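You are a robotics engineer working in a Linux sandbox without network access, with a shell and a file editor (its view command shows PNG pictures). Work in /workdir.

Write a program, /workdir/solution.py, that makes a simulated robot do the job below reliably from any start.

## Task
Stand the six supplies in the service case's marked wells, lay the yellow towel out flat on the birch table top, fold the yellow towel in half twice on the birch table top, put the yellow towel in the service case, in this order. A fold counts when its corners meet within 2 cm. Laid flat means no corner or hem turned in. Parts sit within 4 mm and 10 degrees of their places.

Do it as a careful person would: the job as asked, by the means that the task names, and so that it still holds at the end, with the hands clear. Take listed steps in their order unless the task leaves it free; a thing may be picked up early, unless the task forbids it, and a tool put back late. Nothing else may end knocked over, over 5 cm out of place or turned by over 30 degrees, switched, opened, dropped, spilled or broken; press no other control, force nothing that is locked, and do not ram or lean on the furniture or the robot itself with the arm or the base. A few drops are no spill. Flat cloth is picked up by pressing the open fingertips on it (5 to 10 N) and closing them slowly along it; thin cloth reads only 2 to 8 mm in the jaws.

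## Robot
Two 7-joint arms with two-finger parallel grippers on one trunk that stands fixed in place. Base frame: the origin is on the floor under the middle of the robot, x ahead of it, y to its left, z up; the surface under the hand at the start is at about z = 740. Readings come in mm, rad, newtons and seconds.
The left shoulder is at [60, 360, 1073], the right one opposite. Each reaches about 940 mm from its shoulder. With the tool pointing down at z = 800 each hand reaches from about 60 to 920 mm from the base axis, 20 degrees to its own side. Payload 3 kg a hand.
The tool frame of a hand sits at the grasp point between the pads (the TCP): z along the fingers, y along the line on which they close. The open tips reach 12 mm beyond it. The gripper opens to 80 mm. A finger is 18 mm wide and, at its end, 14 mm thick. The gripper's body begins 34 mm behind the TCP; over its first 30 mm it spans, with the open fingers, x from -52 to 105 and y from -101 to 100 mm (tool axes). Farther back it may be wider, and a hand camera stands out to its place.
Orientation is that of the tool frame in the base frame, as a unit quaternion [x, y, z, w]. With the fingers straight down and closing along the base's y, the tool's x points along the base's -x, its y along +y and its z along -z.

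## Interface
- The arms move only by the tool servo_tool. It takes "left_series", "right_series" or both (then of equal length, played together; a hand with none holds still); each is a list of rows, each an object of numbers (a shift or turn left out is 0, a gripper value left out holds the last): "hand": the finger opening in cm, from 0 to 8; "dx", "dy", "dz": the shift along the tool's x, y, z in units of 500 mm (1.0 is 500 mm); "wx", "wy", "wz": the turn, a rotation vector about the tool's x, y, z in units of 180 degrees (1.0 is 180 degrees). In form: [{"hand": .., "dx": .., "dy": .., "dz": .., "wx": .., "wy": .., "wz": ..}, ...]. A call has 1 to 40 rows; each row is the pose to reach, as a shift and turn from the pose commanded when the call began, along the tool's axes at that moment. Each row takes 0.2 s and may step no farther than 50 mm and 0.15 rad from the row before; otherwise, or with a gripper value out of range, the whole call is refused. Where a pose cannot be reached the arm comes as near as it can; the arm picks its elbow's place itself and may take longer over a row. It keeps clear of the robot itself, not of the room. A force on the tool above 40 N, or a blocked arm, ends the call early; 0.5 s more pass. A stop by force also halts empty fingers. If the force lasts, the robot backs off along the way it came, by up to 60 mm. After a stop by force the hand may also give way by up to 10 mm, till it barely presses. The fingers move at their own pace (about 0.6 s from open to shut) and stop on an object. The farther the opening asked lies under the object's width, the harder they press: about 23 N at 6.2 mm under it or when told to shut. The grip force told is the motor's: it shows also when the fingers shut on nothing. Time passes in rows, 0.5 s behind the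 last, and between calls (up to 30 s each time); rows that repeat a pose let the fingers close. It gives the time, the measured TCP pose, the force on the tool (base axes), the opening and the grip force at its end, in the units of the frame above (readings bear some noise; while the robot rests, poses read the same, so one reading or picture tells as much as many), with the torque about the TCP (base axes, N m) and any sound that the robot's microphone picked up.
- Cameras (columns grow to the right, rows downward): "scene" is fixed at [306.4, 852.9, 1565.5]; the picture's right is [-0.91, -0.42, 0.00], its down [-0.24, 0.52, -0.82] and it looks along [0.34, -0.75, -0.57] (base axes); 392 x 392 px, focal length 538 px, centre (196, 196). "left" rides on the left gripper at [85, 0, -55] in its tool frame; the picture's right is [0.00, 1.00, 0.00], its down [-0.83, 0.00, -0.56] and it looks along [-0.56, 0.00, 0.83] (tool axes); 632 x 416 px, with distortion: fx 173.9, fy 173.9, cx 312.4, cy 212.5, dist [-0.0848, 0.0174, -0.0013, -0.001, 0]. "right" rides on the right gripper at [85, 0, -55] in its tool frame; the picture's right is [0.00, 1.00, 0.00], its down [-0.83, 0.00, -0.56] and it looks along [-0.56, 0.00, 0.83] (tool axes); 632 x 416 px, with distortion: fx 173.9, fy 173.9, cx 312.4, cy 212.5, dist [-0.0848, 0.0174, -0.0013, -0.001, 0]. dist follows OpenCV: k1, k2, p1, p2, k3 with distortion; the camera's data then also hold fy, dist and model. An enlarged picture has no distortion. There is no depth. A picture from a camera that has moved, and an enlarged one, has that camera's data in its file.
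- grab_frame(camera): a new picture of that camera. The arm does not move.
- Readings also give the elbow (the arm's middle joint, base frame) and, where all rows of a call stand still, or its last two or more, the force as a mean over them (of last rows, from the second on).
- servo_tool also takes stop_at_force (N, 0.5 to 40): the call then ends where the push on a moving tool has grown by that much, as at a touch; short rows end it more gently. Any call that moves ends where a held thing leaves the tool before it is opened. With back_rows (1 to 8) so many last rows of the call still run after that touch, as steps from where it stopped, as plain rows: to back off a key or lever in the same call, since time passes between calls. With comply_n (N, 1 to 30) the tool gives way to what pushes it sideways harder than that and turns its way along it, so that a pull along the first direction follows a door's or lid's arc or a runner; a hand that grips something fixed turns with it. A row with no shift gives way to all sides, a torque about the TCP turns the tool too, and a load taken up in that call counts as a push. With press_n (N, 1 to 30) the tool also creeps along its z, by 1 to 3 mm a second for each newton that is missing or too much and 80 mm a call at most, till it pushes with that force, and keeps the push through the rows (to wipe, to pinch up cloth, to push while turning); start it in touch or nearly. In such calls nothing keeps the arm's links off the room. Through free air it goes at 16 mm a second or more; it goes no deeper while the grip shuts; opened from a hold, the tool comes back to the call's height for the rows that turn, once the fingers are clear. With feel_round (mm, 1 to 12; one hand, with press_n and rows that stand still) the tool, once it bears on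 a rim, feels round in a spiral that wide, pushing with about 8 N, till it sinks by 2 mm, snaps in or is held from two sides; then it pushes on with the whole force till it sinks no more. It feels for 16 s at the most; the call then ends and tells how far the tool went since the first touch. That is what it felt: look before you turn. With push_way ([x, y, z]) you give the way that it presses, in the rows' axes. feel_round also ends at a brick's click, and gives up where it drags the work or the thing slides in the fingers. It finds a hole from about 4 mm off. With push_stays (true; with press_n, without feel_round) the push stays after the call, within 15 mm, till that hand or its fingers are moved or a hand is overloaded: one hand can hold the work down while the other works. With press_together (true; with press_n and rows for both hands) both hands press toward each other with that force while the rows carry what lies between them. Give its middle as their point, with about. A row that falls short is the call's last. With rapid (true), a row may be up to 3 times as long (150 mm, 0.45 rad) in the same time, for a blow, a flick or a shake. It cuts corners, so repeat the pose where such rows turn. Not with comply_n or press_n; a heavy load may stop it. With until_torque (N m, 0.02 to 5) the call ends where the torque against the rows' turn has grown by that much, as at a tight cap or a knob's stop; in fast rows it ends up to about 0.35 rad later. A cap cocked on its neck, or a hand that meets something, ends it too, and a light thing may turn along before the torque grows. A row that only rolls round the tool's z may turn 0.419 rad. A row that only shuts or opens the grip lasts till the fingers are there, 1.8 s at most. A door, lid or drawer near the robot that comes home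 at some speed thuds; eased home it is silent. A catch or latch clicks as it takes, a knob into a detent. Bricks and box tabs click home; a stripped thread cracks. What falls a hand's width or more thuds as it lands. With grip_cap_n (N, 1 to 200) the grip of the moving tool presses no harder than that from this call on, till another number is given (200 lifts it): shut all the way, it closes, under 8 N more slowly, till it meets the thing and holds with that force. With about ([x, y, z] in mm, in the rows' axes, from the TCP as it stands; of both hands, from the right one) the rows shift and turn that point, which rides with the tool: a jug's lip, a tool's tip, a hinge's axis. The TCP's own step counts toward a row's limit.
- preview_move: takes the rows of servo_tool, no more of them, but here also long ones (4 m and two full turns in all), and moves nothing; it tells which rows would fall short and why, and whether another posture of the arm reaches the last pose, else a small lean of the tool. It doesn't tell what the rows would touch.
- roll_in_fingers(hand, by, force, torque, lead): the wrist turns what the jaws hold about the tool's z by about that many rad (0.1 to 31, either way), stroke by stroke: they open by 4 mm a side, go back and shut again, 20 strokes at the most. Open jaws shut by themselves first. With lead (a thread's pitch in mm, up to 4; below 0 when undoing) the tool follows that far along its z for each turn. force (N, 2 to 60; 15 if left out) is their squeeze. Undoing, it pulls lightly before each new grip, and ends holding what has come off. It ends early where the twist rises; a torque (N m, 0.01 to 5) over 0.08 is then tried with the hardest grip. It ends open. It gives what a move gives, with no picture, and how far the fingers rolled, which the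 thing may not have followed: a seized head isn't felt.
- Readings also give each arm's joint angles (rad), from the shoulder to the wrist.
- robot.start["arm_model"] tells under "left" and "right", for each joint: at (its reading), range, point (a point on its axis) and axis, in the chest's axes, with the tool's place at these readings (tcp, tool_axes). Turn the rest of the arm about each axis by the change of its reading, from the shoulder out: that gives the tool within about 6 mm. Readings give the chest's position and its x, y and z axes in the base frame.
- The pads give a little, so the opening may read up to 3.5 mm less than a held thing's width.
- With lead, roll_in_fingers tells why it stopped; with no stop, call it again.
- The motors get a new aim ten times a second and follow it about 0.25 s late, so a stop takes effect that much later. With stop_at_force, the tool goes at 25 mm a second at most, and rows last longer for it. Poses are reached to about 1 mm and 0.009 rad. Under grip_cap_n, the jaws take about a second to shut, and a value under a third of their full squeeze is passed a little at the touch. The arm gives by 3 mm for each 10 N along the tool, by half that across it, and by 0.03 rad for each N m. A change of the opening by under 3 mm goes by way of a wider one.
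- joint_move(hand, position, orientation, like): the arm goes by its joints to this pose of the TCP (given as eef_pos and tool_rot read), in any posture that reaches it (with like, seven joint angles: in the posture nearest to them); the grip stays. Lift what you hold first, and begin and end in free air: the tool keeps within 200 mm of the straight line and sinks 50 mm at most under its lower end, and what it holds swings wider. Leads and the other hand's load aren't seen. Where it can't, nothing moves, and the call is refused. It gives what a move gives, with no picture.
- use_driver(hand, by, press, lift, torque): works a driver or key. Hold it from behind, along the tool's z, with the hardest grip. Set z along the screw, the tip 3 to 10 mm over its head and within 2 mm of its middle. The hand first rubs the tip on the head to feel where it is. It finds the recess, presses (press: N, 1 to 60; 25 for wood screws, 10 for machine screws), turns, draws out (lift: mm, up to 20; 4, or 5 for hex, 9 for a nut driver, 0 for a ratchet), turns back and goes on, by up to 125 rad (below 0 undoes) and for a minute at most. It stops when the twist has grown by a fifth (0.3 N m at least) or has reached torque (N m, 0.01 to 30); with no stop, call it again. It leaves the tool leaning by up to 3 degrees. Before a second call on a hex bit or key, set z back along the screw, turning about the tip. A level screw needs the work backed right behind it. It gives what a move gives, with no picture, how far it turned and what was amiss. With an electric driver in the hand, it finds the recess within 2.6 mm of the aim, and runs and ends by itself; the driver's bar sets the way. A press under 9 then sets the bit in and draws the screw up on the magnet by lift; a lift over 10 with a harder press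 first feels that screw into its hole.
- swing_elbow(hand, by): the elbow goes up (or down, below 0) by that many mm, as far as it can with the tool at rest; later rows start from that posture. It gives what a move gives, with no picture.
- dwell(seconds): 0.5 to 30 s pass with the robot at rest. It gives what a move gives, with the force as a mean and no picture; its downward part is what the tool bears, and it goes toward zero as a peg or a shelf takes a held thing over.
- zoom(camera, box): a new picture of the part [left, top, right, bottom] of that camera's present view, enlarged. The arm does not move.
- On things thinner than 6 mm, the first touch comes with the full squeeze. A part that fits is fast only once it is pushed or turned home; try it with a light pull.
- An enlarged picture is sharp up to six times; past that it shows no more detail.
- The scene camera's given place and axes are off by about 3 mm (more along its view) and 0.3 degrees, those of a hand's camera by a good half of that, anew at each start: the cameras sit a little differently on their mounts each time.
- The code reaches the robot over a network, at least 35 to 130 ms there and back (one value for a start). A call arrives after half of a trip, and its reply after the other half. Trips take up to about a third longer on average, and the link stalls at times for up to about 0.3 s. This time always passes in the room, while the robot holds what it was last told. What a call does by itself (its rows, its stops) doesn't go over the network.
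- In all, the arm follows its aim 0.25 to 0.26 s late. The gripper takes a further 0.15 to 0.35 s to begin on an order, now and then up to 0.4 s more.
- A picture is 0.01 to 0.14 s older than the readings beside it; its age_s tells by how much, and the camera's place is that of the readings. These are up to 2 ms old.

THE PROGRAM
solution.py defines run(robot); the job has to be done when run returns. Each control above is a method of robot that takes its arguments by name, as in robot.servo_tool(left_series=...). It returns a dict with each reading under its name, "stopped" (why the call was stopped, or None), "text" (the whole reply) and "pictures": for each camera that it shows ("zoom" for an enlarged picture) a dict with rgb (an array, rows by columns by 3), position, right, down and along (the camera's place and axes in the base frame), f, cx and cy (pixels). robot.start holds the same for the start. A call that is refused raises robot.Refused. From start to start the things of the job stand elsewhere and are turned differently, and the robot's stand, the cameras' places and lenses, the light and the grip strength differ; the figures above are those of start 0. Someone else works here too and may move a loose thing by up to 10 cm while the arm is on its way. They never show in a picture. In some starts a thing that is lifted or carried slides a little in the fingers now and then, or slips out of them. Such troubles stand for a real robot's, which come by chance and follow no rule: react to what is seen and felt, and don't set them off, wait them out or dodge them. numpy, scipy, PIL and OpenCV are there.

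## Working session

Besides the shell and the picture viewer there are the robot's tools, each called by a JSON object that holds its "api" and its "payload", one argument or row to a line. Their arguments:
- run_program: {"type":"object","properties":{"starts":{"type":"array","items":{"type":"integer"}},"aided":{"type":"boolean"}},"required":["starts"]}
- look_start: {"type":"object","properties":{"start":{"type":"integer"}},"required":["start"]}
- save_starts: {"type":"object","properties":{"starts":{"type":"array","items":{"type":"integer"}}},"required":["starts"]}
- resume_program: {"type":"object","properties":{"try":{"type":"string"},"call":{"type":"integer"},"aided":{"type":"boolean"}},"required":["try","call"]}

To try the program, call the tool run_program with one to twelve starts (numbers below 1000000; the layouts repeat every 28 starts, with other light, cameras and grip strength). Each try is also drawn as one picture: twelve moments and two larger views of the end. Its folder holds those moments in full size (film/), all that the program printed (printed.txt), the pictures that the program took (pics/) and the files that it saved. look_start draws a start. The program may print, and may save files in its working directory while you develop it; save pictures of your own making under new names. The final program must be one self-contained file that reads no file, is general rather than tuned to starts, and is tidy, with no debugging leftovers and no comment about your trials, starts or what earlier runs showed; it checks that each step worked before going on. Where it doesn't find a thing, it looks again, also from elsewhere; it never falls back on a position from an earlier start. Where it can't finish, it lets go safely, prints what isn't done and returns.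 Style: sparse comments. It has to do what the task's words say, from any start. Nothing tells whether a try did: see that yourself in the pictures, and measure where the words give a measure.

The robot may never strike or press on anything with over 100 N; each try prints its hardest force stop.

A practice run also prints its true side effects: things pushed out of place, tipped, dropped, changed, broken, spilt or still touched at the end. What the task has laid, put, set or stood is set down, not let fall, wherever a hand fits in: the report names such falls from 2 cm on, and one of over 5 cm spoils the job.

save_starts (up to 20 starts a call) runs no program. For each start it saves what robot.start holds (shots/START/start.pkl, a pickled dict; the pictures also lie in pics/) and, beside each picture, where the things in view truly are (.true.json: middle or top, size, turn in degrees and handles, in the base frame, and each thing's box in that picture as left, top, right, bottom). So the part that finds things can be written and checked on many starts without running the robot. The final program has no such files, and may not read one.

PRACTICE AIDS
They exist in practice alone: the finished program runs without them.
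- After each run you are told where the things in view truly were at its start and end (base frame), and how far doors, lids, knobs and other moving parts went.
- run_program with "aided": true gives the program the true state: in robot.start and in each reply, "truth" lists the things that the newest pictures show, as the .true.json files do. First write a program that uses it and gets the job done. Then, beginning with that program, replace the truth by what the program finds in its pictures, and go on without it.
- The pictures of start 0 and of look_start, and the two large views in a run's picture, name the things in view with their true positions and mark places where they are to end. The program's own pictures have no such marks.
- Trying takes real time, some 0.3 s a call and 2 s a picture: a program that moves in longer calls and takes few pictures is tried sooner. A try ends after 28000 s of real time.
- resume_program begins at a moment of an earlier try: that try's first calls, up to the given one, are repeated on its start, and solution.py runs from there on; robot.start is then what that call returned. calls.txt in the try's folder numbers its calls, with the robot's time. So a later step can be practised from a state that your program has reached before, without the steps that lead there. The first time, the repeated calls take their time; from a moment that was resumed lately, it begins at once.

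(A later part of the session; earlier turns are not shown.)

```bash
cd /workdir && cat src/f_towel.py
```

```text
CLOTH = TABLE + TIP + 1.7
Pinch = namedtuple("Pinch", "place axes opening swing")


def bar(centre, z, half, turn=0.0, tilt=0.0, gap=None, yaws=(90, 90), leans=(0, 0)):
    """Both hands on a line that is turned from the y axis; yaws and leans point their fingers toward each other."""
    swing = Rot.from_rotvec(-np.radians(tilt) * vec(toward(turn + 90), 0)).as_matrix()
    return {h: (vec(centre + SIDE[h] * half * toward(turn + 90), z), swing @ ori(turn - SIDE[h] * yaw, lean), gap)
            for h, yaw, lean in zip(HANDS, yaws, leans)}


def table_edge(eyes):
    """How far ahead the light table top begins."""
    view = eyes.look_from("right", vec(420, -100, TABLE + 380), 0, vec(300, -100, TABLE), 180)
    places = grid(vec(300, -100), 150, 2)
    light = np.median(view.read(np.float32(view.rgb[..., 0]), lifted(places, TABLE)), 1)
    return places[np.gradient(light).argmax(), 0, 0]


class Towel:
    def __init__(self, rig, eyes, case, obstacles):
        self.rig, self.eyes, self.case, self.obstacles = rig, eyes, case, obstacles
        self.edge, y = table_edge(eyes), case(0, -338)[1]
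        log('edge', self.edge, case(-375, 0)[0])
        self.zone = vec(max(492 - 45 * ramp(-y, 290, 390), self.edge + 195), y)
        self.where = case(-30, -330)
        self.swing = dict.fromkeys(HANDS, 0)
        self.tail = toward(125)
        self.tried = []
        self.layered = False
        self.flatter = "left"
        self.dice = np.random.default_rng(0)

    def overview(self):
        for spot in [self.where, self.zone] + [self.case(p) for p in ((-230, -100), (0, -60), (120, -330), (-230, 200))]:
            for _ in range(3):
                hand = "left" if spot[1] > 100 else "right"
                eye = vec(max(spot[0], 380), spot[1], TABLE + 400)
                outline = Outline(self.eyes.look_from(hand, eye, 0, vec(spot, TABLE), 280))
                if outline.area < 6000:
                    break
                moved, spot = norm(outline.middle - spot), outline.middle
                if outline.whole and moved + outline.radius < 220:
                    self.where = spot
                    outline = Outline(self.eyes.look(hand, vec(spot, TABLE), outline.radius + 15))
                    note(self.rig, outline)
                    return outline
        raise Failed("the towel was not found")

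    def both(self, *poses, **options):
        self.rig.path({h: [pose[h] for pose in poses] for h in HANDS}, **options)
        return all(norm(self.rig.at(h) - poses[-1][h][0]) < 12 for h in HANDS)

    def grips(self, hand):
        return 0.7 < self.rig.gap(hand) < 25

    def holds(self):
        return all(self.grips(h) for h in HANDS)

    def span(self):
        left, right = self.rig.aim["left"][0], self.rig.aim["right"][0]
        return (left + right)[:2] / 2, norm(left - right) / 2, wrap(heading(left - right) - 90)

    def press(self, hands, force, gap=None, hold=0):
        down = (-UP @ self.rig.aim[hands[0]][1]).tolist()
        options = {"push_way": down} if len(hands) == 1 and down[2] < 0.99 else {}
        return self.rig.go({h: (None, None, gap) for h in hands}, hold=hold, press_n=force, **options)

    def touch(self, hands, force, gap=None):
        return any(not self.press(hands, force, gap, hold=4) for _ in range(3))

    def bear(self, hands, force):
        """Sinks the fingertips in short steps till each hand rests on the cloth with about this force."""
        rig = self.rig
        for _ in range(8):
            missing = {h: force - rig.force(h)[2] for h in hands}
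            if max(map(abs, missing.values())) < 1.5:
                break
            rig.go({h: (rig.aim[h][0] - np.clip(0.36 * m, -3, 3) * UP, None, None) for h, m in missing.items()}, hold=2)
        log('  bear', [(rig.at(h)[2], rig.force(h)[2]) for h in hands])
        return all(rig.force(h)[2] > force / 3 and rig.at(h)[2] < CLOTH + 25 for h in hands)

    def descend(self, hand, p, r, opening):
        self.rig.path({hand: [(None, None, opening), (p + 50 * UP, r, opening), (p + 7 * UP, r, opening)]}, step=25)
        return norm(self.rig.at(hand) - p - 7 * UP) < 8

    def pinch(self, hands, opening, force):
        for _ in range(3):
            if self.touch(hands, force, opening) and not self.press(hands, force, 0):
                for h in hands: log(' pinch', h, force, angles(self.rig.aim[h][1]).round(), self.rig.at(h).round(), self.rig.gap(h))
                return all(self.grips(h) for h in hands)
        return False

    def graze(self, hand, pose):
        """Shuts the fingers ever lower over the cloth till they catch its top layer."""
        for z in (11, 8.5, 6, 4, 2):
            self.rig.path({hand: [(pose.place + 22 * UP, pose.axes, None), (None, None, pose.opening),
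                                  (pose.place + z * UP, None, None)]}, step=15, hold=1)
            self.rig.move(hand, gap=0)
            if self.grips(hand):
                log(' pinch', hand, f'0.{z:02.0f}', [], self.rig.gap(hand))
                return True
        return False

    def fits(self, hand, p, r, gap):
        return (p[0] > self.edge + 45 and in_reach(hand, p, r) and in_reach(hand, p + 110 * UP, r)
                and clearance(p, r, gap, self.obstacles) > 4)

    def in_case(self, p):
        return (abs(self.case.local(p)) < [100, 145]).all()

    def hover(self, hand, p, r, gap):
        """Goes to a pose over the towel, staying low if the hand is there already."""
        low = self.case.local(self.rig.at(hand))[1] < -150
        self.rig.travel(hand, p, r, gap, height=CLOTH + (100 if low or stretch(hand, vec(p[:2], CRUISE), r) > 707 else 200))

    def corner_pose(self, hand, hold):
        """Where and how a hand can pinch behind a corner, and how far it is swung from the corner's line; or None."""
        options = itertools.product((48, 60, 75) if self.layered else (36, 46, 58), (0, 22, -22, 45, -45), (0, 10, -10, 19, -20, -30))
        for depth, swing, lean in sorted(options, key=lambda o: 4 * o[0] + abs(o[1]) + abs(o[2])):
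            line = heading(hold.inward)
            p = vec(hold.tip + depth * hold.inward - 17 * np.sin(np.radians(2 * swing)) * toward(line + 90), CLOTH + abs(lean) / 9)
            p += 9 * UP * self.in_case(p)
            if self.fits(hand, p, ori(line + swing, lean), 56):
                return Pinch(p, ori(line + swing, lean), 56, swing)
        return None

    def hem_pose(self, hand, hold, along, outline):
        """At a square corner, a pinch whose ridge runs along the hem leaves the towel its full width."""
        across = toward(heading(along) + 90)
        across = across * np.sign(across @ hold.inward)
        run, depth = ((outline.points - hold.tip) @ np.c_[along, across]).T
        rim = [run[abs(depth - d) < 4].min(initial=99) for d in (10, 39, 68)]
        for lean in (0, 10, 19, -12, -24) if max(rim) < 32 else ():
            p = vec(hold.tip + 39 * across + max(rim[0] + 14, rim[1] + 12, rim[2] + 4) * along, CLOTH + abs(lean) / 9)
            if self.fits(hand, p, ori(heading(along), lean), 48):
                return Pinch(p, ori(heading(along), lean), 48, None)
        return None

    def take(self, hand, hold, outline, along=None, lightest=6):
        """Looks at a corner again from close by and pinches it; with no force, only its top layer."""
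        def plan():
            return (along is not None and self.hem_pose(hand, hold, outline.hem(hold.tip, along), outline)
                    or self.corner_pose(hand, hold))

        pose = plan()
        for force in ((0, 4, 8, 10) if self.layered or not lightest else (lightest, 8, 10)) * bool(pose):
            self.hover(hand, pose.place + 110 * UP, pose.axes, 80)
            outline = Outline(self.eyes.look(hand, vec(hold.tip, TABLE), 125))
            outline.points = outline.points[norm(outline.points - hold.tip) < 95]
            if len(outline.points) < 60:
                break
            hold = outline.farthest(-hold.inward)
            log('  seen', hold.tip.round(), off(self.rig, hold.tip))
            pose = plan() if force < 10 else self.corner_pose(hand, hold)
            if not pose or not self.descend(hand, pose.place + 15 * UP * (not force), pose.axes, pose.opening):
                break
            self.swing[hand] = pose.swing
            if self.pinch([hand], pose.opening, force) if force else self.graze(hand, pose):
                return True
        return False

    def release(self, opening):
        """Opens the hands, but only low over the table."""
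        rig = self.rig
        aloft = [h for h in HANDS if self.grips(h) and rig.at(h)[2] > CLOTH + 45]
        if aloft:
            inward = vec(self.edge + 150 - np.mean([rig.at(h)[0] for h in aloft]), 0, 0)
            spots = {h: rig.aim[h][0] + inward for h in aloft}
            rig.path({h: [(p, ori(angles(rig.aim[h][1])[0], 7), None), (vec(p[:2], CLOTH + 20), None, None)]
                      for h, p in spots.items()}, step=20)
        low = [h for h in HANDS if rig.at(h)[2] < CLOTH + 100]
        if low:
            rig.go({h: (None, None, max(opening, rig.gap(h))) for h in low}, hold=1)
            rig.go({h: (rig.aim[h][0] + 50 * UP, None, None) for h in low}, step=20)
        if len(low) == 2 and self.span()[1] < 125:
            apart = vec(20 * toward(self.span()[2] + 90) + [0, 70], 0)
            rig.go({h: (rig.aim[h][0] + SIDE[h] * apart + 90 * UP, None, None) for h in low})

    def draw_out(self, outline):
        """One hand hangs the towel out by a corner and trails it; the other takes its far end and is returned."""
        rig, x = self.rig, self.edge + 180
        options = [(c.worth + (c.tip @ self.tail + norm(c.tip - outline.points.mean(0))) / 55 + self.dice.normal(0, 0.15), (hand, c))
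                   for hand in HANDS for c in outline.corners() if self.corner_pose(hand, c)]
        if not options:
            raise Failed("the towel lies out of reach")
        first, hold = first_choice(options)[1]
        second, side = OTHER[first], SIDE[first]
        rig.park(second)
        if not self.take(first, hold, outline, None, 0):
            self.tail = toward(heading(self.tail) + 110)
            return None
        r = ori(self.swing[first] / 2 - 80 * side, 15)
        rig.move(first, vec(rig.at(first)[:2], CLOTH + (330 if self.in_case(rig.at(first)) else 110)), step=20)
        rig.path({first: rig.arc(first, vec(x, -190 * side, CLOTH + 420), r, height=0)}, step=25, hold=5)
        rig.move(first, vec(x, 240 * side, CLOTH + 15), r, step=25)
        eye, spot = vec(x, -190 * side, TABLE + 380), vec(x, -110 * side, TABLE)
        outline = Outline(self.eyes.look_from(second, eye, 0, spot, 200, alone=False))
        note(rig, outline)
        self.where, self.tail = vec(x, 80 * side), vec(0, -side)
        hold = outline.point(self.tail)
        ready = self.grips(first) and outline.area > 3000 and hold.tip[1] * side < -40
        return second if ready and self.take(second, hold, outline, toward(heading(hold.inward) + 42 * side)) else None

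    def take_heap(self, outline):
        """Held by opposite corners, the towel is trailed as a triangle; one hand then changes over to its tip."""
        rig, keeper = self.rig, self.draw_out(outline)
        if not keeper:
            return None
        free = OTHER[keeper]
        side = SIDE[free]
        yaws = [125 if self.swing[h] is None else 90 for h in HANDS]
        half = self.tauten(vec(self.edge + 160, 55 * side), 125, 200, yaws)
        if not self.holds() or half < 150:
            return -1 if self.holds() else None
        course = [(-22, 260, -35), (-22, 90, -30), (85, 70, -20), (215, 25, 0)]
        poses = [bar(vec(self.edge + x, 55 * side), CLOTH + z, half - 10, 0, tilt, yaws=yaws) for x, z, tilt in course]
        if not (self.both(poses[0], step=20, hold=4) and self.both(*poses[1:], step=18)):
            return None
        rig.move(free, gap=62, hold=1)
        rig.go({free: (rig.aim[free][0] + 70 * UP, None, None), keeper: (None, ori(angles(rig.aim[keeper][1])[0], 14), None)}, step=20)
        eye, spot = vec(self.edge + 80, 200 * side, TABLE + 330), vec(self.edge + 120, 40 * side, TABLE)
        self.where, self.tail = vec(self.edge + 180, 55 * side), np.zeros(2)
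        for last in (False, True):
            outline = Outline(self.eyes.look_from(free, eye, -45 * side, spot, 180, alone=False))
            note(rig, outline)
            hold = outline.point(unit([-1, -0.25 * side]))
            overhang = self.edge + 32 - hold.tip[0]
            if last or overhang < 0:
                break
            rig.shift(keeper, vec(0, -side * min(40 + 1.8 * overhang, 150), 0), step=15)
        ready = self.grips(keeper) and outline.area > 3000
        return -1 if ready and self.take(free, hold, outline, unit(rig.at(keeper)[:2] - hold.tip), 5) else None

    def best_hem(self, outline):
        """The side that is most like a whole hem, and not one that has just been tried."""
        corners, options, nearly_flat = outline.vertices(), [], outline.area > 0.95 * TOWEL ** 2
        for a, b in zip(corners, corners[1:] + corners[:1]):
            length, along = norm(a.tip - b.tip), unit(b.tip - a.tip)
            worth = np.clip([a.worth, b.worth], 0, 0.7).sum() - max(abs(length - TOWEL) - 8, 0) / 40
            for way, holds in ((-1, {"left": a, "right": b}), (1, {"left": b, "right": a})):
                turn = wrap(heading(holds["left"].tip - holds["right"].tip) - 90)
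                if -108 < turn < 38 and 215 < length < 340 and all(self.corner_pose(h, holds[h]) for h in HANDS):
                    bonus = 0.5 * (way > 0 if worth > 1.1 else turn < -55) + 1.3 * (way > 0 and nearly_flat)
                    bonus -= (1 + nearly_flat) * sum(along @ t > 0.8 for t in self.tried)
                    options.append((worth + bonus + self.dice.normal(0, 0.05), (holds, way, turn, along)))
        log('  options', [(round(float(o[0]), 1), o[1][1], round(o[1][2])) for o in options])
        return first_choice(options)

    def take_hem(self, outline, holds, way, turn, along):
        log(' hem', way, round(turn), round(norm(holds['left'].tip - holds['right'].tip)))
        first, second = HANDS if turn > 15 else HANDS[::-1]
        self.tried.append(along)
        self.rig.park(second)
        if not self.take(first, holds[first], outline, toward(turn - 90 * SIDE[first])):
            return None
        p, r = self.rig.aim[first]
        if angles(r)[1] < -5:
            for slack in (0, 20, 40, 60):
                pose = p + vec(slack * toward(turn - 90 * SIDE[first]), 8), ori(angles(r)[0])
                if in_reach(first, *pose) and clearance(*pose, 0, self.obstacles) > 3:
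                    self.rig.move(first, *pose, step=12)
                    break
        return way if self.take(second, holds[second], outline, toward(turn - 90 * SIDE[second])) else None

    def tauten(self, home, least, most, yaws=(90, 90)):
        """Lifts the towel to hang over home and draws the hands apart till it pulls; gives half their distance."""
        centre, half, turn = self.span()
        half = np.clip(half - 15, least, most - 28)
        self.rig.go({h: (vec(self.rig.at(h)[:2], CLOTH + 85), None, None) for h in HANDS}, step=20)
        self.both(*[bar(centre + t * (home - centre), CLOTH + 85 + 235 * t ** 1.3, half, (1 - t) * turn, yaws=yaws)
                    for t in (0.3, 0.6, 1)], step=30, hold=3)
        self.both(bar(home, CLOTH + 320, most, yaws=yaws), step=1.5, stop_at_force=3)
        log(' taut', round(2 * self.span()[1]), self.rig.gap('left'), self.rig.gap('right'), list(self.swing.values())); rel(self.rig)
        return max(self.span()[1] - 2, least)

    def lay(self, way):
        """Trails the towel by a taut hem, toward the robot (-1) or in over the table's edge (1)."""
        rig, (middle, y) = self.rig, self.zone
        half = self.tauten(vec(430, max(y, -300)), 108, 158)
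        if not self.holds():
            return
        gathered = [h for h in HANDS if self.swing[h] is not None]
        yaws = [90 + ramp(half, 95, 125) * np.clip(40 * way - SIDE[h] * self.swing[h], -55, 55) if h in gathered else 90
                for h in HANDS]

        def pose(x, z, tilt, aside=0, lean=6 * ramp(-y * way, 300, 380)):
            return bar(vec(x, y + aside + 0.7 * max(146 - half, 0)), CLOTH + z, half, 0, tilt, yaws=yaws, leans=(lean, 0))

        def reached(limit, *rest):
            return next((x for x in np.linspace(limit, 450, 50) if all(in_reach(h, *p[:2]) for h, p in pose(x, *rest).items())), 450)

        end = reached(middle + 117 * way, 50, -7 * way)
        if way < 0:
            lean, drop = 22 * ramp(-y, 150, 330), 290 if gathered else 262
            start = reached(self.edge + 550, drop, 35, -20, lean)
            course = [(start - 30, 310, 35, -20, lean), (start, drop, 35, -20, lean), (start - 100, drop - 40, 30, -20, lean)]
        else:
            start, aside = self.edge - 18, max(-340 - y, 0)
            course = [(start, 320, -35, aside), (start, 190, -35, aside), (start + 70, 180, -30), (start + 160, 170, -25)]
        if (self.both(pose(*course[0]), step=20, hold=4)
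                and self.both(*[pose(*c) for c in course[1:]], pose(end - 38 * way, 42, 22 * way), step=16, hold=2)
                and self.both(pose(end - 48 * way, 14, 20 * way), pose(end - 52 * way, 6, -7 * way), step=6)):
            self.land(way, pose(end, 0, 0))
            self.where, self.tail, self.tried = vec(end - 117 * way, y), np.zeros(2), [vec(0, way)]

    def land(self, way, level):
        """The leading fingers open with the strip beyond the ridge and pull out the slack; then all four iron the ridge."""
        rig = self.rig
        self.touch(HANDS, 5)
        self.touch(HANDS, 5, 52)
        for _ in range(3):
            if not rig.go({h: (vec(p[:2] + [0, 5 * SIDE[h]], rig.aim[h][0][2]), None, None) for h, (p, _, _) in level.items()},
                          step=6, press_n=3):
                break
        rig.go({h: (vec(rig.aim[h][0][:2], CLOTH + 1), level[h][1], None) for h in HANDS}, turn=0.04)
        self.touch(HANDS, 5)
        self.touch(HANDS, 5, 76)

    def smooth(self, tip, inward):
        """One fingertip pins the cloth while the other sweeps outward from it, which turns out a curled corner or hem."""
        rig, pin = self.rig, tip + 70 * inward
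        for span, lean, hand, flip in itertools.product((80, 68, 56), (0, -15, 15, -28), HANDS[::-1], (1, -1)):
            r = ori(heading(inward) - 90 * flip, lean, -1.2 * flip)
            stroke = [(vec(pin - (gap / 2 + 7) * inward, CLOTH + abs(lean) / 9), r, gap) for gap in range(8, span + 1, 6)]
            if all(self.fits(hand, *pose) for pose in (stroke[0], stroke[-1])):
                rig.park(OTHER[hand])
                self.hover(hand, stroke[0][0] + 25 * UP, r, 8)
                rig.move(hand, stroke[0][0] + 3 * UP, r, step=12)
                self.press([hand], 5, hold=3)
                sunk = (rig.aim[hand][0] - stroke[0][0])[2]
                rig.play({hand: [(p + (sunk + 0.008 * gap) * UP, r, gap) for p, r, gap in stroke + stroke[-1:] * 2]})
                log('  smooth', hand, lean, span, off(rig, tip), round(sunk, 1), rig.force(hand), rig.last[hand + '_moment'])
                rig.shift(hand, 30 * UP, step=15)
                return

    def curls(self, outline):
        """How high each corner stands up from the table, from its shift when seen from elsewhere."""
        eye = vec(outline.middle + [0, 220], TABLE + 400)
        tips = np.array([c.tip for c in Outline(self.eyes.look_from("right", eye, 0, vec(outline.middle, TABLE), 200)).vertices()])
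        heights = [2 * (c.tip - tips[norm(tips - c.tip).argmin()])[1] for c in outline.vertices()]
        log('  curls', [(off(self.rig, c.tip), round(z)) for c, z in zip(outline.vertices(), heights)])
        return np.array(heights)

    def spread(self):
        """Lays the towel out again and again till it lies flat; gives its outline."""
        smoothed, hopeful = False, True
        for turn in range(20):
            outline = self.overview()
            share, corners = outline.area / TOWEL ** 2, outline.vertices()
            faults = [c for c in corners if c.worth < 0.5] + list(outline.dents())
            shortest = min(norm(a.tip - b.tip) for a, b in zip(corners, corners[1:] + corners[:1]))
            log('  worth', [(off(self.rig, c.tip), round(float(c.worth), 1)) for c in corners], len(faults), round(shortest))
            if not faults and share > 0.97 - 0.001 * turn and shortest > 300 - 0.5 * turn:
                heights = self.curls(outline)
                faults = [c for c, z in zip(corners, heights) if z > 16 and not smoothed]
                if not faults:
                    _, y = min((z, c.tip[1]) for c, z in zip(corners, heights) if c.tip[0] < outline.middle[0])
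                    self.flatter = "left" if y > outline.middle[1] else "right"
                    return outline
            if faults and share > 0.92 and not smoothed:
                for tip, inward, _ in faults:
                    self.smooth(tip, inward)
                smoothed = True
                continue
            if turn:
                self.layered = not hopeful and share < 0.53 and not (self.layered and turn % 3 == 0)
            worth, hem = self.best_hem(outline)
            smoothed, hopeful = False, hem and share > 0.52 and worth > (-0.6 if share > 0.7 else 0.6)
            way = self.take_hem(outline, *hem) if hopeful else self.take_heap(outline)
            if way:
                self.lay(way)
            self.release(62)
        raise Failed("the towel would not lie flat")
```

```bash
cd /workdir && cat src/e_outline.py src/b_vision.py; cat src/e31.py src/e32.py src/e33.py src/e11.py src/e20.py
```

```text
TOWEL = 313.0
Hold = namedtuple("Hold", "tip inward worth")


class Outline:
    """The rim of the largest yellow patch as it lies on the table: counter-clockwise, a point each millimetre."""

    def __init__(self, view, z=TABLE + 2):
        yellow = np.uint8(view.tint[..., 1] - view.tint[..., 0] > 0.55)
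        rims = cv2.findContours(yellow, cv2.RETR_EXTERNAL, cv2.CHAIN_APPROX_NONE)[0]
        pixels = max(rims, key=cv2.contourArea, default=np.zeros((1, 1, 2)))[:, 0]
        self.whole = pixels.min() > 0 and (pixels.max(0) + 1 < yellow.shape[::-1]).all()
        rim = view.on_plane(ndimage.gaussian_filter1d(np.float32(pixels), 0.8, 0, mode="wrap"), z)[:, :2]
        run = np.cumsum(norm(rim - np.roll(rim, 1, 0)))
        self.points = np.column_stack([np.interp(np.arange(max(run[-1], 1)), run, c) for c in rim.T])
        self.area = cv2.contourArea(np.float32(self.points))
        self.middle = (self.points.min(0) + self.points.max(0)) / 2
        self.radius = abs(self.points - self.middle).max()

    def bend(self, span):
        """The rim's turn at each point in degrees, between chords of that length."""
        p = self.points @ [1, 1j]
        return np.degrees(np.angle((np.roll(p, -span) - p) * np.conj(p - np.roll(p, span))))

    def corners(self):
        """Points that jut out; a true corner is sharp and keeps its right angle, where a fold is rounded."""
        fine, middle, wide = (self.bend(span) for span in (4, 12, 35))
        peaks = np.flatnonzero((middle > 20) & (middle == ndimage.maximum_filter1d(middle, 25, mode="wrap")))
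        sharp = ndimage.maximum_filter1d(fine, 5, mode="wrap")
        worth = ramp(sharp, 25, 65) * ramp(abs(middle - 90), 50, 15) * ramp(abs(wide - 92), 60, 18)
        along = unit(np.roll(self.points, -35, 0) - np.roll(self.points, 35, 0))
        return [Hold(self.points[k], vec(-along[k, 1], along[k, 0]), worth[k]) for k in peaks]

    def farthest(self, outward):
        reach = self.points @ outward
        return Hold(self.points[reach > reach.max() - 1.5].mean(0) + 0.7 * outward, -outward, 1.0)

    def point(self, outward):
        """The corner that juts out farthest this way."""
        tip = self.farthest(outward).tip
        return Hold(tip, unit(self.points[norm(self.points - tip) < 55].mean(0) - tip), 1.0)

    def hem(self, tip, way):
        """The rim's direction from a corner, on the side that leads most nearly this way."""
        rim = np.roll(self.points, -norm(self.points - tip).argmin(), 0)
        along = max(unit(rim[[55, -55]] - rim[[8, -8]]), key=lambda chord: chord @ way)
        return along if along @ way > 0.8 else way

    def polygon(self):
        """Indices of the three or four rim points that span the most area, counter-clockwise."""
        marks = np.unique((self.points @ toward(np.arange(0, 360, 15))).argmax(0))
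        best = np.array(max(itertools.combinations(marks, min(4, len(marks))),
                            key=lambda four: cv2.contourArea(np.float32(self.points[list(four)]))))
        sides = unit(np.roll(self.points[best], -1, 0) - self.points[best])
        return best[(sides * np.roll(sides, 1, 0)).sum(1) < 0.85]

    def vertices(self):
        """The polygon's points; their worth tells how well the rim there shows a flat, square corner."""
        marks, near, wide = self.polygon(), ndimage.maximum_filter1d(self.bend(12), 7, mode="wrap"), self.bend(35)
        tips = self.points[marks]
        inward = unit(unit(np.roll(tips, 1, 0) - tips) + unit(np.roll(tips, -1, 0) - tips))
        worth = 1 - np.maximum(abs(near[marks] - 86) / 44, abs(wide[marks] - 88) / 32)
        return [Hold(*parts) for parts in zip(tips, inward, worth)]

    def dents(self):
        """Where a side falls back from the line between its corners."""
        marks = self.polygon()
        for first, last in zip(marks, np.roll(marks, -1)):
            side = np.roll(self.points, -first, 0)[:(last - first) % len(self.points)]
            inward = toward(heading(side[-1] - side[0]) + 90)
            depth = (side - side[0]) @ inward
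            if depth.max() > 15:
                yield Hold(side[depth.argmax()], inward, 0.0)

    def size(self):
        """Width and length of the smallest rectangle around it."""
        return np.sort(cv2.minAreaRect(np.float32(self.points))[1])

    def side(self, outward):
        """The middle of the side that faces this way."""
        tips = self.points[self.polygon()]
        along = max(unit(np.roll(tips, -1, 0) - tips), key=lambda a: vec(a[1], -a[0]) @ outward)
        inward = vec(-along[1], along[0])
        band = self.points[self.points @ inward < (self.points @ inward).min() + 35]
        run = band @ along
        half = (run.min() + run.max()) / 2
        return Hold(half * along + (band[abs(run - half) < 30] @ inward).mean() * inward, inward, np.ptp(run))


LENS = np.array([85.0, 0.0, -55.0])
LENS_AXES = np.array([[0.0, 1.0, 0.0], [-0.826, 0.0, -0.563], [-0.563, 0.0, 0.826]])
WOOD_TINT = np.array([0.2, 0.34])
PADS_SEEN = np.array([0.4, 29.5, 105.65])


def ramp(value, low, high):
    return np.clip((value - low) / (high - low), 0, 1)


def grid(centre, half, step):
    """Points of a square raster; the first index runs along x."""
    ticks = np.arange(-half, half + step / 2, step)
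    return np.stack(np.meshgrid(ticks, ticks, indexing="ij"), -1) + centre[:2]


def lifted(xy, z):
    return np.concatenate([xy, np.full(np.shape(xy)[:-1] + (1,), float(z))], -1)


def tint_of(rgb):
    level = np.log(rgb.astype(np.float32) + 4)
    return level[..., :2] - level[..., 1:]


class View:
    """An undistorted picture with its camera."""

    def __init__(self, picture, offset, cast):
        self.rgb = np.asarray(picture["rgb"])
        self.axes = np.array([picture["right"], picture["down"], picture["along"]], float)
        self.origin = picture["position"] + offset @ self.axes
        self.f, self.middle = picture["f"], vec(picture["cx"], picture["cy"]) - 0.5
        self.tint = tint_of(cv2.GaussianBlur(self.rgb, (0, 0), 0.8)) - np.float32(cast)

    def project(self, points):
        q = (points - self.origin) @ self.axes.T
        return self.middle + self.f * q[..., :2] / np.maximum(q[..., 2:], 1)

    def on_plane(self, pixels, z):
        ray = lifted((np.asarray(pixels, float) - self.middle) / self.f, 1) @ self.axes
        return self.origin + ray * (z - self.origin[2]) / ray[..., 2:]

    def read(self, image, points, outside=0.0):
        pixels = self.project(points)
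        return ndimage.map_coordinates(image, [pixels[..., 1], pixels[..., 0]], order=1, cval=outside)

    def likeness(self, tint, least=0.55):
        """How far each pixel has this hue, with at least that share of its strength."""
        along, across = self.tint @ unit(tint), self.tint @ unit([-tint[1], tint[0]])
        stray = np.degrees(np.abs(np.arctan2(across, along)))
        width = 12 if min(tint) > 0.18 else 25
        return ramp(along / norm(tint), least - 0.15, least + 0.15) * ramp(stray, width + 4, width - 4)

    def bare(self):
        """Pixels that show the bare birch."""
        red = self.rgb[..., 0]
        wood = (norm(self.tint - WOOD_TINT) < 0.18) | ((red > 248) & (abs(self.tint[..., 1] - 0.3) < 0.18))
        return np.float32(wood & (red > 0.4 * np.percentile(red, 85)))


def blobs(mask, count, least=25):
    """The pixels (column, row) of the largest patches."""
    _, labels, stats, _ = cv2.connectedComponentsWithStats(np.uint8(mask))
    largest = 1 + np.argsort(-stats[1:, 4])[:count]
    return [np.argwhere(labels == k)[:, ::-1] for k in largest if stats[k, 4] >= least]


class Eyes:
    def __init__(self, rig):
        self.rig = rig
        self.offset = {h: np.zeros(3) for h in HANDS}
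        self.cast = {h: np.zeros(2) for h in HANDS}

    def snap(self, hand, low, high):
        """An enlarged picture between two corners, given as slopes from the optical axis."""
        lens = self.rig.robot.start["pictures"][hand]
        size = vec(np.shape(lens["rgb"])[1::-1])
        low, high = (vec(lens["cx"], lens["cy"]) + lens["f"] * vec(corner) for corner in (low, high))
        low = np.clip(low, 0, size - 40)
        box = vec(low, np.clip(high, low + 40, size))
        reply = self.rig.robot.zoom(camera=hand, box=[int(b) for b in box])
        return View(reply["pictures"]["zoom"], self.offset[hand], self.cast[hand])

    def look(self, hand, point, radius):
        p, r = self.rig.pose(hand)
        q = LENS_AXES @ (r.T @ (point - p) - LENS)
        slope, half = np.arctan2(q[:2], q[2]), np.arctan2(radius, np.hypot(q[:2], q[2]))
        return self.snap(hand, *np.tan(np.clip([slope - half, slope + half], -1.2, 1.2)))

    def look_from(self, hand, eye, yaw, point, radius, alone=True):
        """Brings the camera to eye, or as near as it reaches, with the point in view above the fingers."""
        for _ in range(30):
            to = point - eye
            r = ori(yaw, np.clip(np.degrees(np.arctan2(to[:2] @ toward(yaw), -to[2])) - 20, -35, 25))
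            if stretch(hand, eye - r @ LENS, r) < 690:
                break
            eye = eye + vec(15 * unit(SHOULDER[hand][:2] - eye[:2]), 0)
        if alone:
            self.rig.park(OTHER[hand])
        self.rig.travel(hand, eye - r @ LENS, r, 80)
        return self.look(hand, point, radius)

    def calibrate(self, hand):
        """Over bare table: the colour cast from the wood, the camera's seat from the open fingertips."""
        view = self.snap(hand, (-0.55, -0.2), (0.55, 0.5))
        u, v = np.meshgrid(np.arange(0.28, 0.5, 0.0005), np.arange(0.18, 0.4, 0.0005))
        inner, top = [], []
        for side in (-1, 1):
            red = view.read(np.float32(view.rgb[..., 0]), view.origin + 100 * np.dstack([side * u, v, u * 0 + 1]) @ view.axes)
            dark, light = np.percentile(red, [5, 70])
            parts, _ = ndimage.label(red < (dark + light) / 2)
            pad = parts == np.bincount(parts[parts > 0], minlength=2).argmax()
            if light < 1.6 * dark or pad[0].any() or pad[:, 0].any():
                return False
            inner.append(u[0, np.argmax(pad.sum(0) > 30)])
            top.append(v[np.argmax(pad.sum(1) > 50), 0])
        depth = self.rig.gap(hand) / sum(inner)
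        offset = PADS_SEEN - depth * vec((inner[1] - inner[0]) / 2, np.mean(top), 1)
        cast = np.median(view.tint[:len(view.tint) // 2].reshape(-1, 2), 0) - WOOD_TINT
        log('calib', hand, offset.round(2), cast.round(2))
        if norm(offset) > 15 or norm(cast) > 0.25:
            return False
        self.offset[hand], self.cast[hand] = offset, self.cast[hand] + cast
        return True


def run(robot):
    g, e, case, T = folder(robot); T.obstacles = housed(case); T.where = vec(towel_truth(g)['centre'][:2])
    T.flatter = 'left' if case(0, 0)[1] < 150 else 'right'
    def go():
        o = T.overview(); T.folded(o, 317, 12, .93)
        done = T.quarter(o); T.release(24); log(done and T.pack())
    guarded(go)
def run(robot):
    g, e, case, T = folder(robot); T.obstacles = housed(case); T.where = vec(towel_truth(g)['centre'][:2])
    def go():
        middle, line, width = strip(T.overview()); h = 'right'
        edge = case(0, 0)[1] > 150
        if edge:
            T.straddle(bar(middle - 20 * toward(line), CLOTH + 5, 118, line, gap=80, leans=(16, 16))); T.bear(HANDS, 4)
            end = bar(vec(T.edge - 11 + width / 2 - 20, middle[1]), 0, 119, 0, leans=(16, 16))
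            g.go({k: (vec(p[:2], g.aim[k][0][2]), r, None) for k, (p, r, _) in end.items()}, step=4); T.release(30)
            middle, line, width = strip(T.overview()); log(middle, line, width, T.edge); state(g, 'slid', h)
        g.park('left')
        def spot(col, inset, z): return vec(middle + (inset - width / 2) * toward(line) + 19.8 * col * toward(line + 90), z)
        def slow(col, inset, opening, force, lean):
            r = ori(line, lean)
            T.descend(h, spot(col, inset, CLOTH), r, opening); T.bear([h], force); log(' before', pairs(g))
            p = g.aim[h][0]
            g.play({h: [(p, r, gap) for gap in np.arange(opening - 4, 17, -4)] + [(p, r, 18)] * 3})
            closeup(g); log(col, opening, force, g.gap(h), g.at(h), pairs(g))
            g.play({h: [(p, r, gap) for gap in np.arange(22, opening, 4)] + [(p, r, opening)] * 2}); g.shift(h, 30 * UP)
        T.hover(h, spot(0, 12, CLOTH + 50), ori(line), 48)
        if edge:
            slow(-5, 11, 48, 7, 13); slow(5, 7, 48, 7, 13); slow(0, 7, 48, 7, 20)
        else:
            slow(-5, 10, 48, 18, 0); slow(5, 11, 48, 12, 13)
            r = ori(line + 90, 0, -2.6)
            sweep = [(spot(0, 42 - gap / 2, CLOTH + 4), r, gap) for gap in np.linspace(50, 22, 10)]
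            T.hover(h, sweep[0][0] + 50 * UP, r, 50); g.move(h, *sweep[0], step=15); T.bear([h], 8)
            sunk = (g.aim[h][0] - sweep[0][0])[2]
            g.play({h: [(p + sunk * UP, r, gap) for p, r, gap in sweep + sweep[-1:] * 2]}); closeup(g); T.release(40); closeup(g)
            slow(0, 16, 48, 7, 0)
    guarded(go)
def run(robot):
    g, e, case, T = folder(robot); T.obstacles = housed(case); T.where = vec(towel_truth(g)['centre'][:2])
    def go():
        o = T.overview(); middle, line, width = strip(o); h = 'right'; g.park('left')
        for s, run, lean in ((-1, 20, 0), (1, 22, 12), (-1, width - 20, -12), (1, width - 17, 0)):
            end = o.side(vec(0, s)); pin = end.tip + (run - width / 2) * toward(line) + 23 * end.inward
            def pose(gap, roll, z):
                r = ori(line, lean, s * roll)
                return vec(pin, z) + s * gap / 2 * r[:, 1] - TIP * r[:, 2], r, gap
            first = pose(31, -2.8, TABLE + 8)
            T.hover(h, first[0] + 50 * UP, *first[1:]); g.move(h, *first, step=15); T.bear([h], 8)
            z = TABLE + 8 + (g.aim[h][0] - first[0])[2]
            for a, b in (((31, -2.8), (17, -3)), ((17, -3), (13, 16)), ((13, 16), (0, 16))):
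                part = [pose(*q, z) for q in np.linspace(a, b, 8)]
                g.play({h: part + part[-1:] * 2}); closeup(g); state(g, f' {g.force(h)[2]} {g.last[h + "_moment"][0]}', h)
            g.shift(h, vec(15 * end.inward, 25), step=8); closeup(g); state(g, ' up', h)
            g.shift(h, -vec(30 * end.inward, 22), step=8); T.release(30)
    guarded(go)
def housed(case): return np.vstack([bench_points(case)] + [supply_points(s, vec(case(s.well), FLOOR), UP) for s in SUPPLIES])
def run(robot):
    robot, g, e = begin(robot)
    case = Frame(case_truth(robot), 0)
    T = Folder(g, e, case, housed(case)); bh = T.best_hem
    def limited(o):
        if g.last['time_s'] > 560: raise Failed('time')
        return bh(o)
    T.best_hem = limited
    def go():
        for _ in range(3):
            if T.fold() and T.pack(): log('PACKED'); break
    try: go()
    except Failed as f: log(f)
_run = run
def run(robot):
    robot = Spy(robot); guarded(_run, robot); log('END', robot.n)
```

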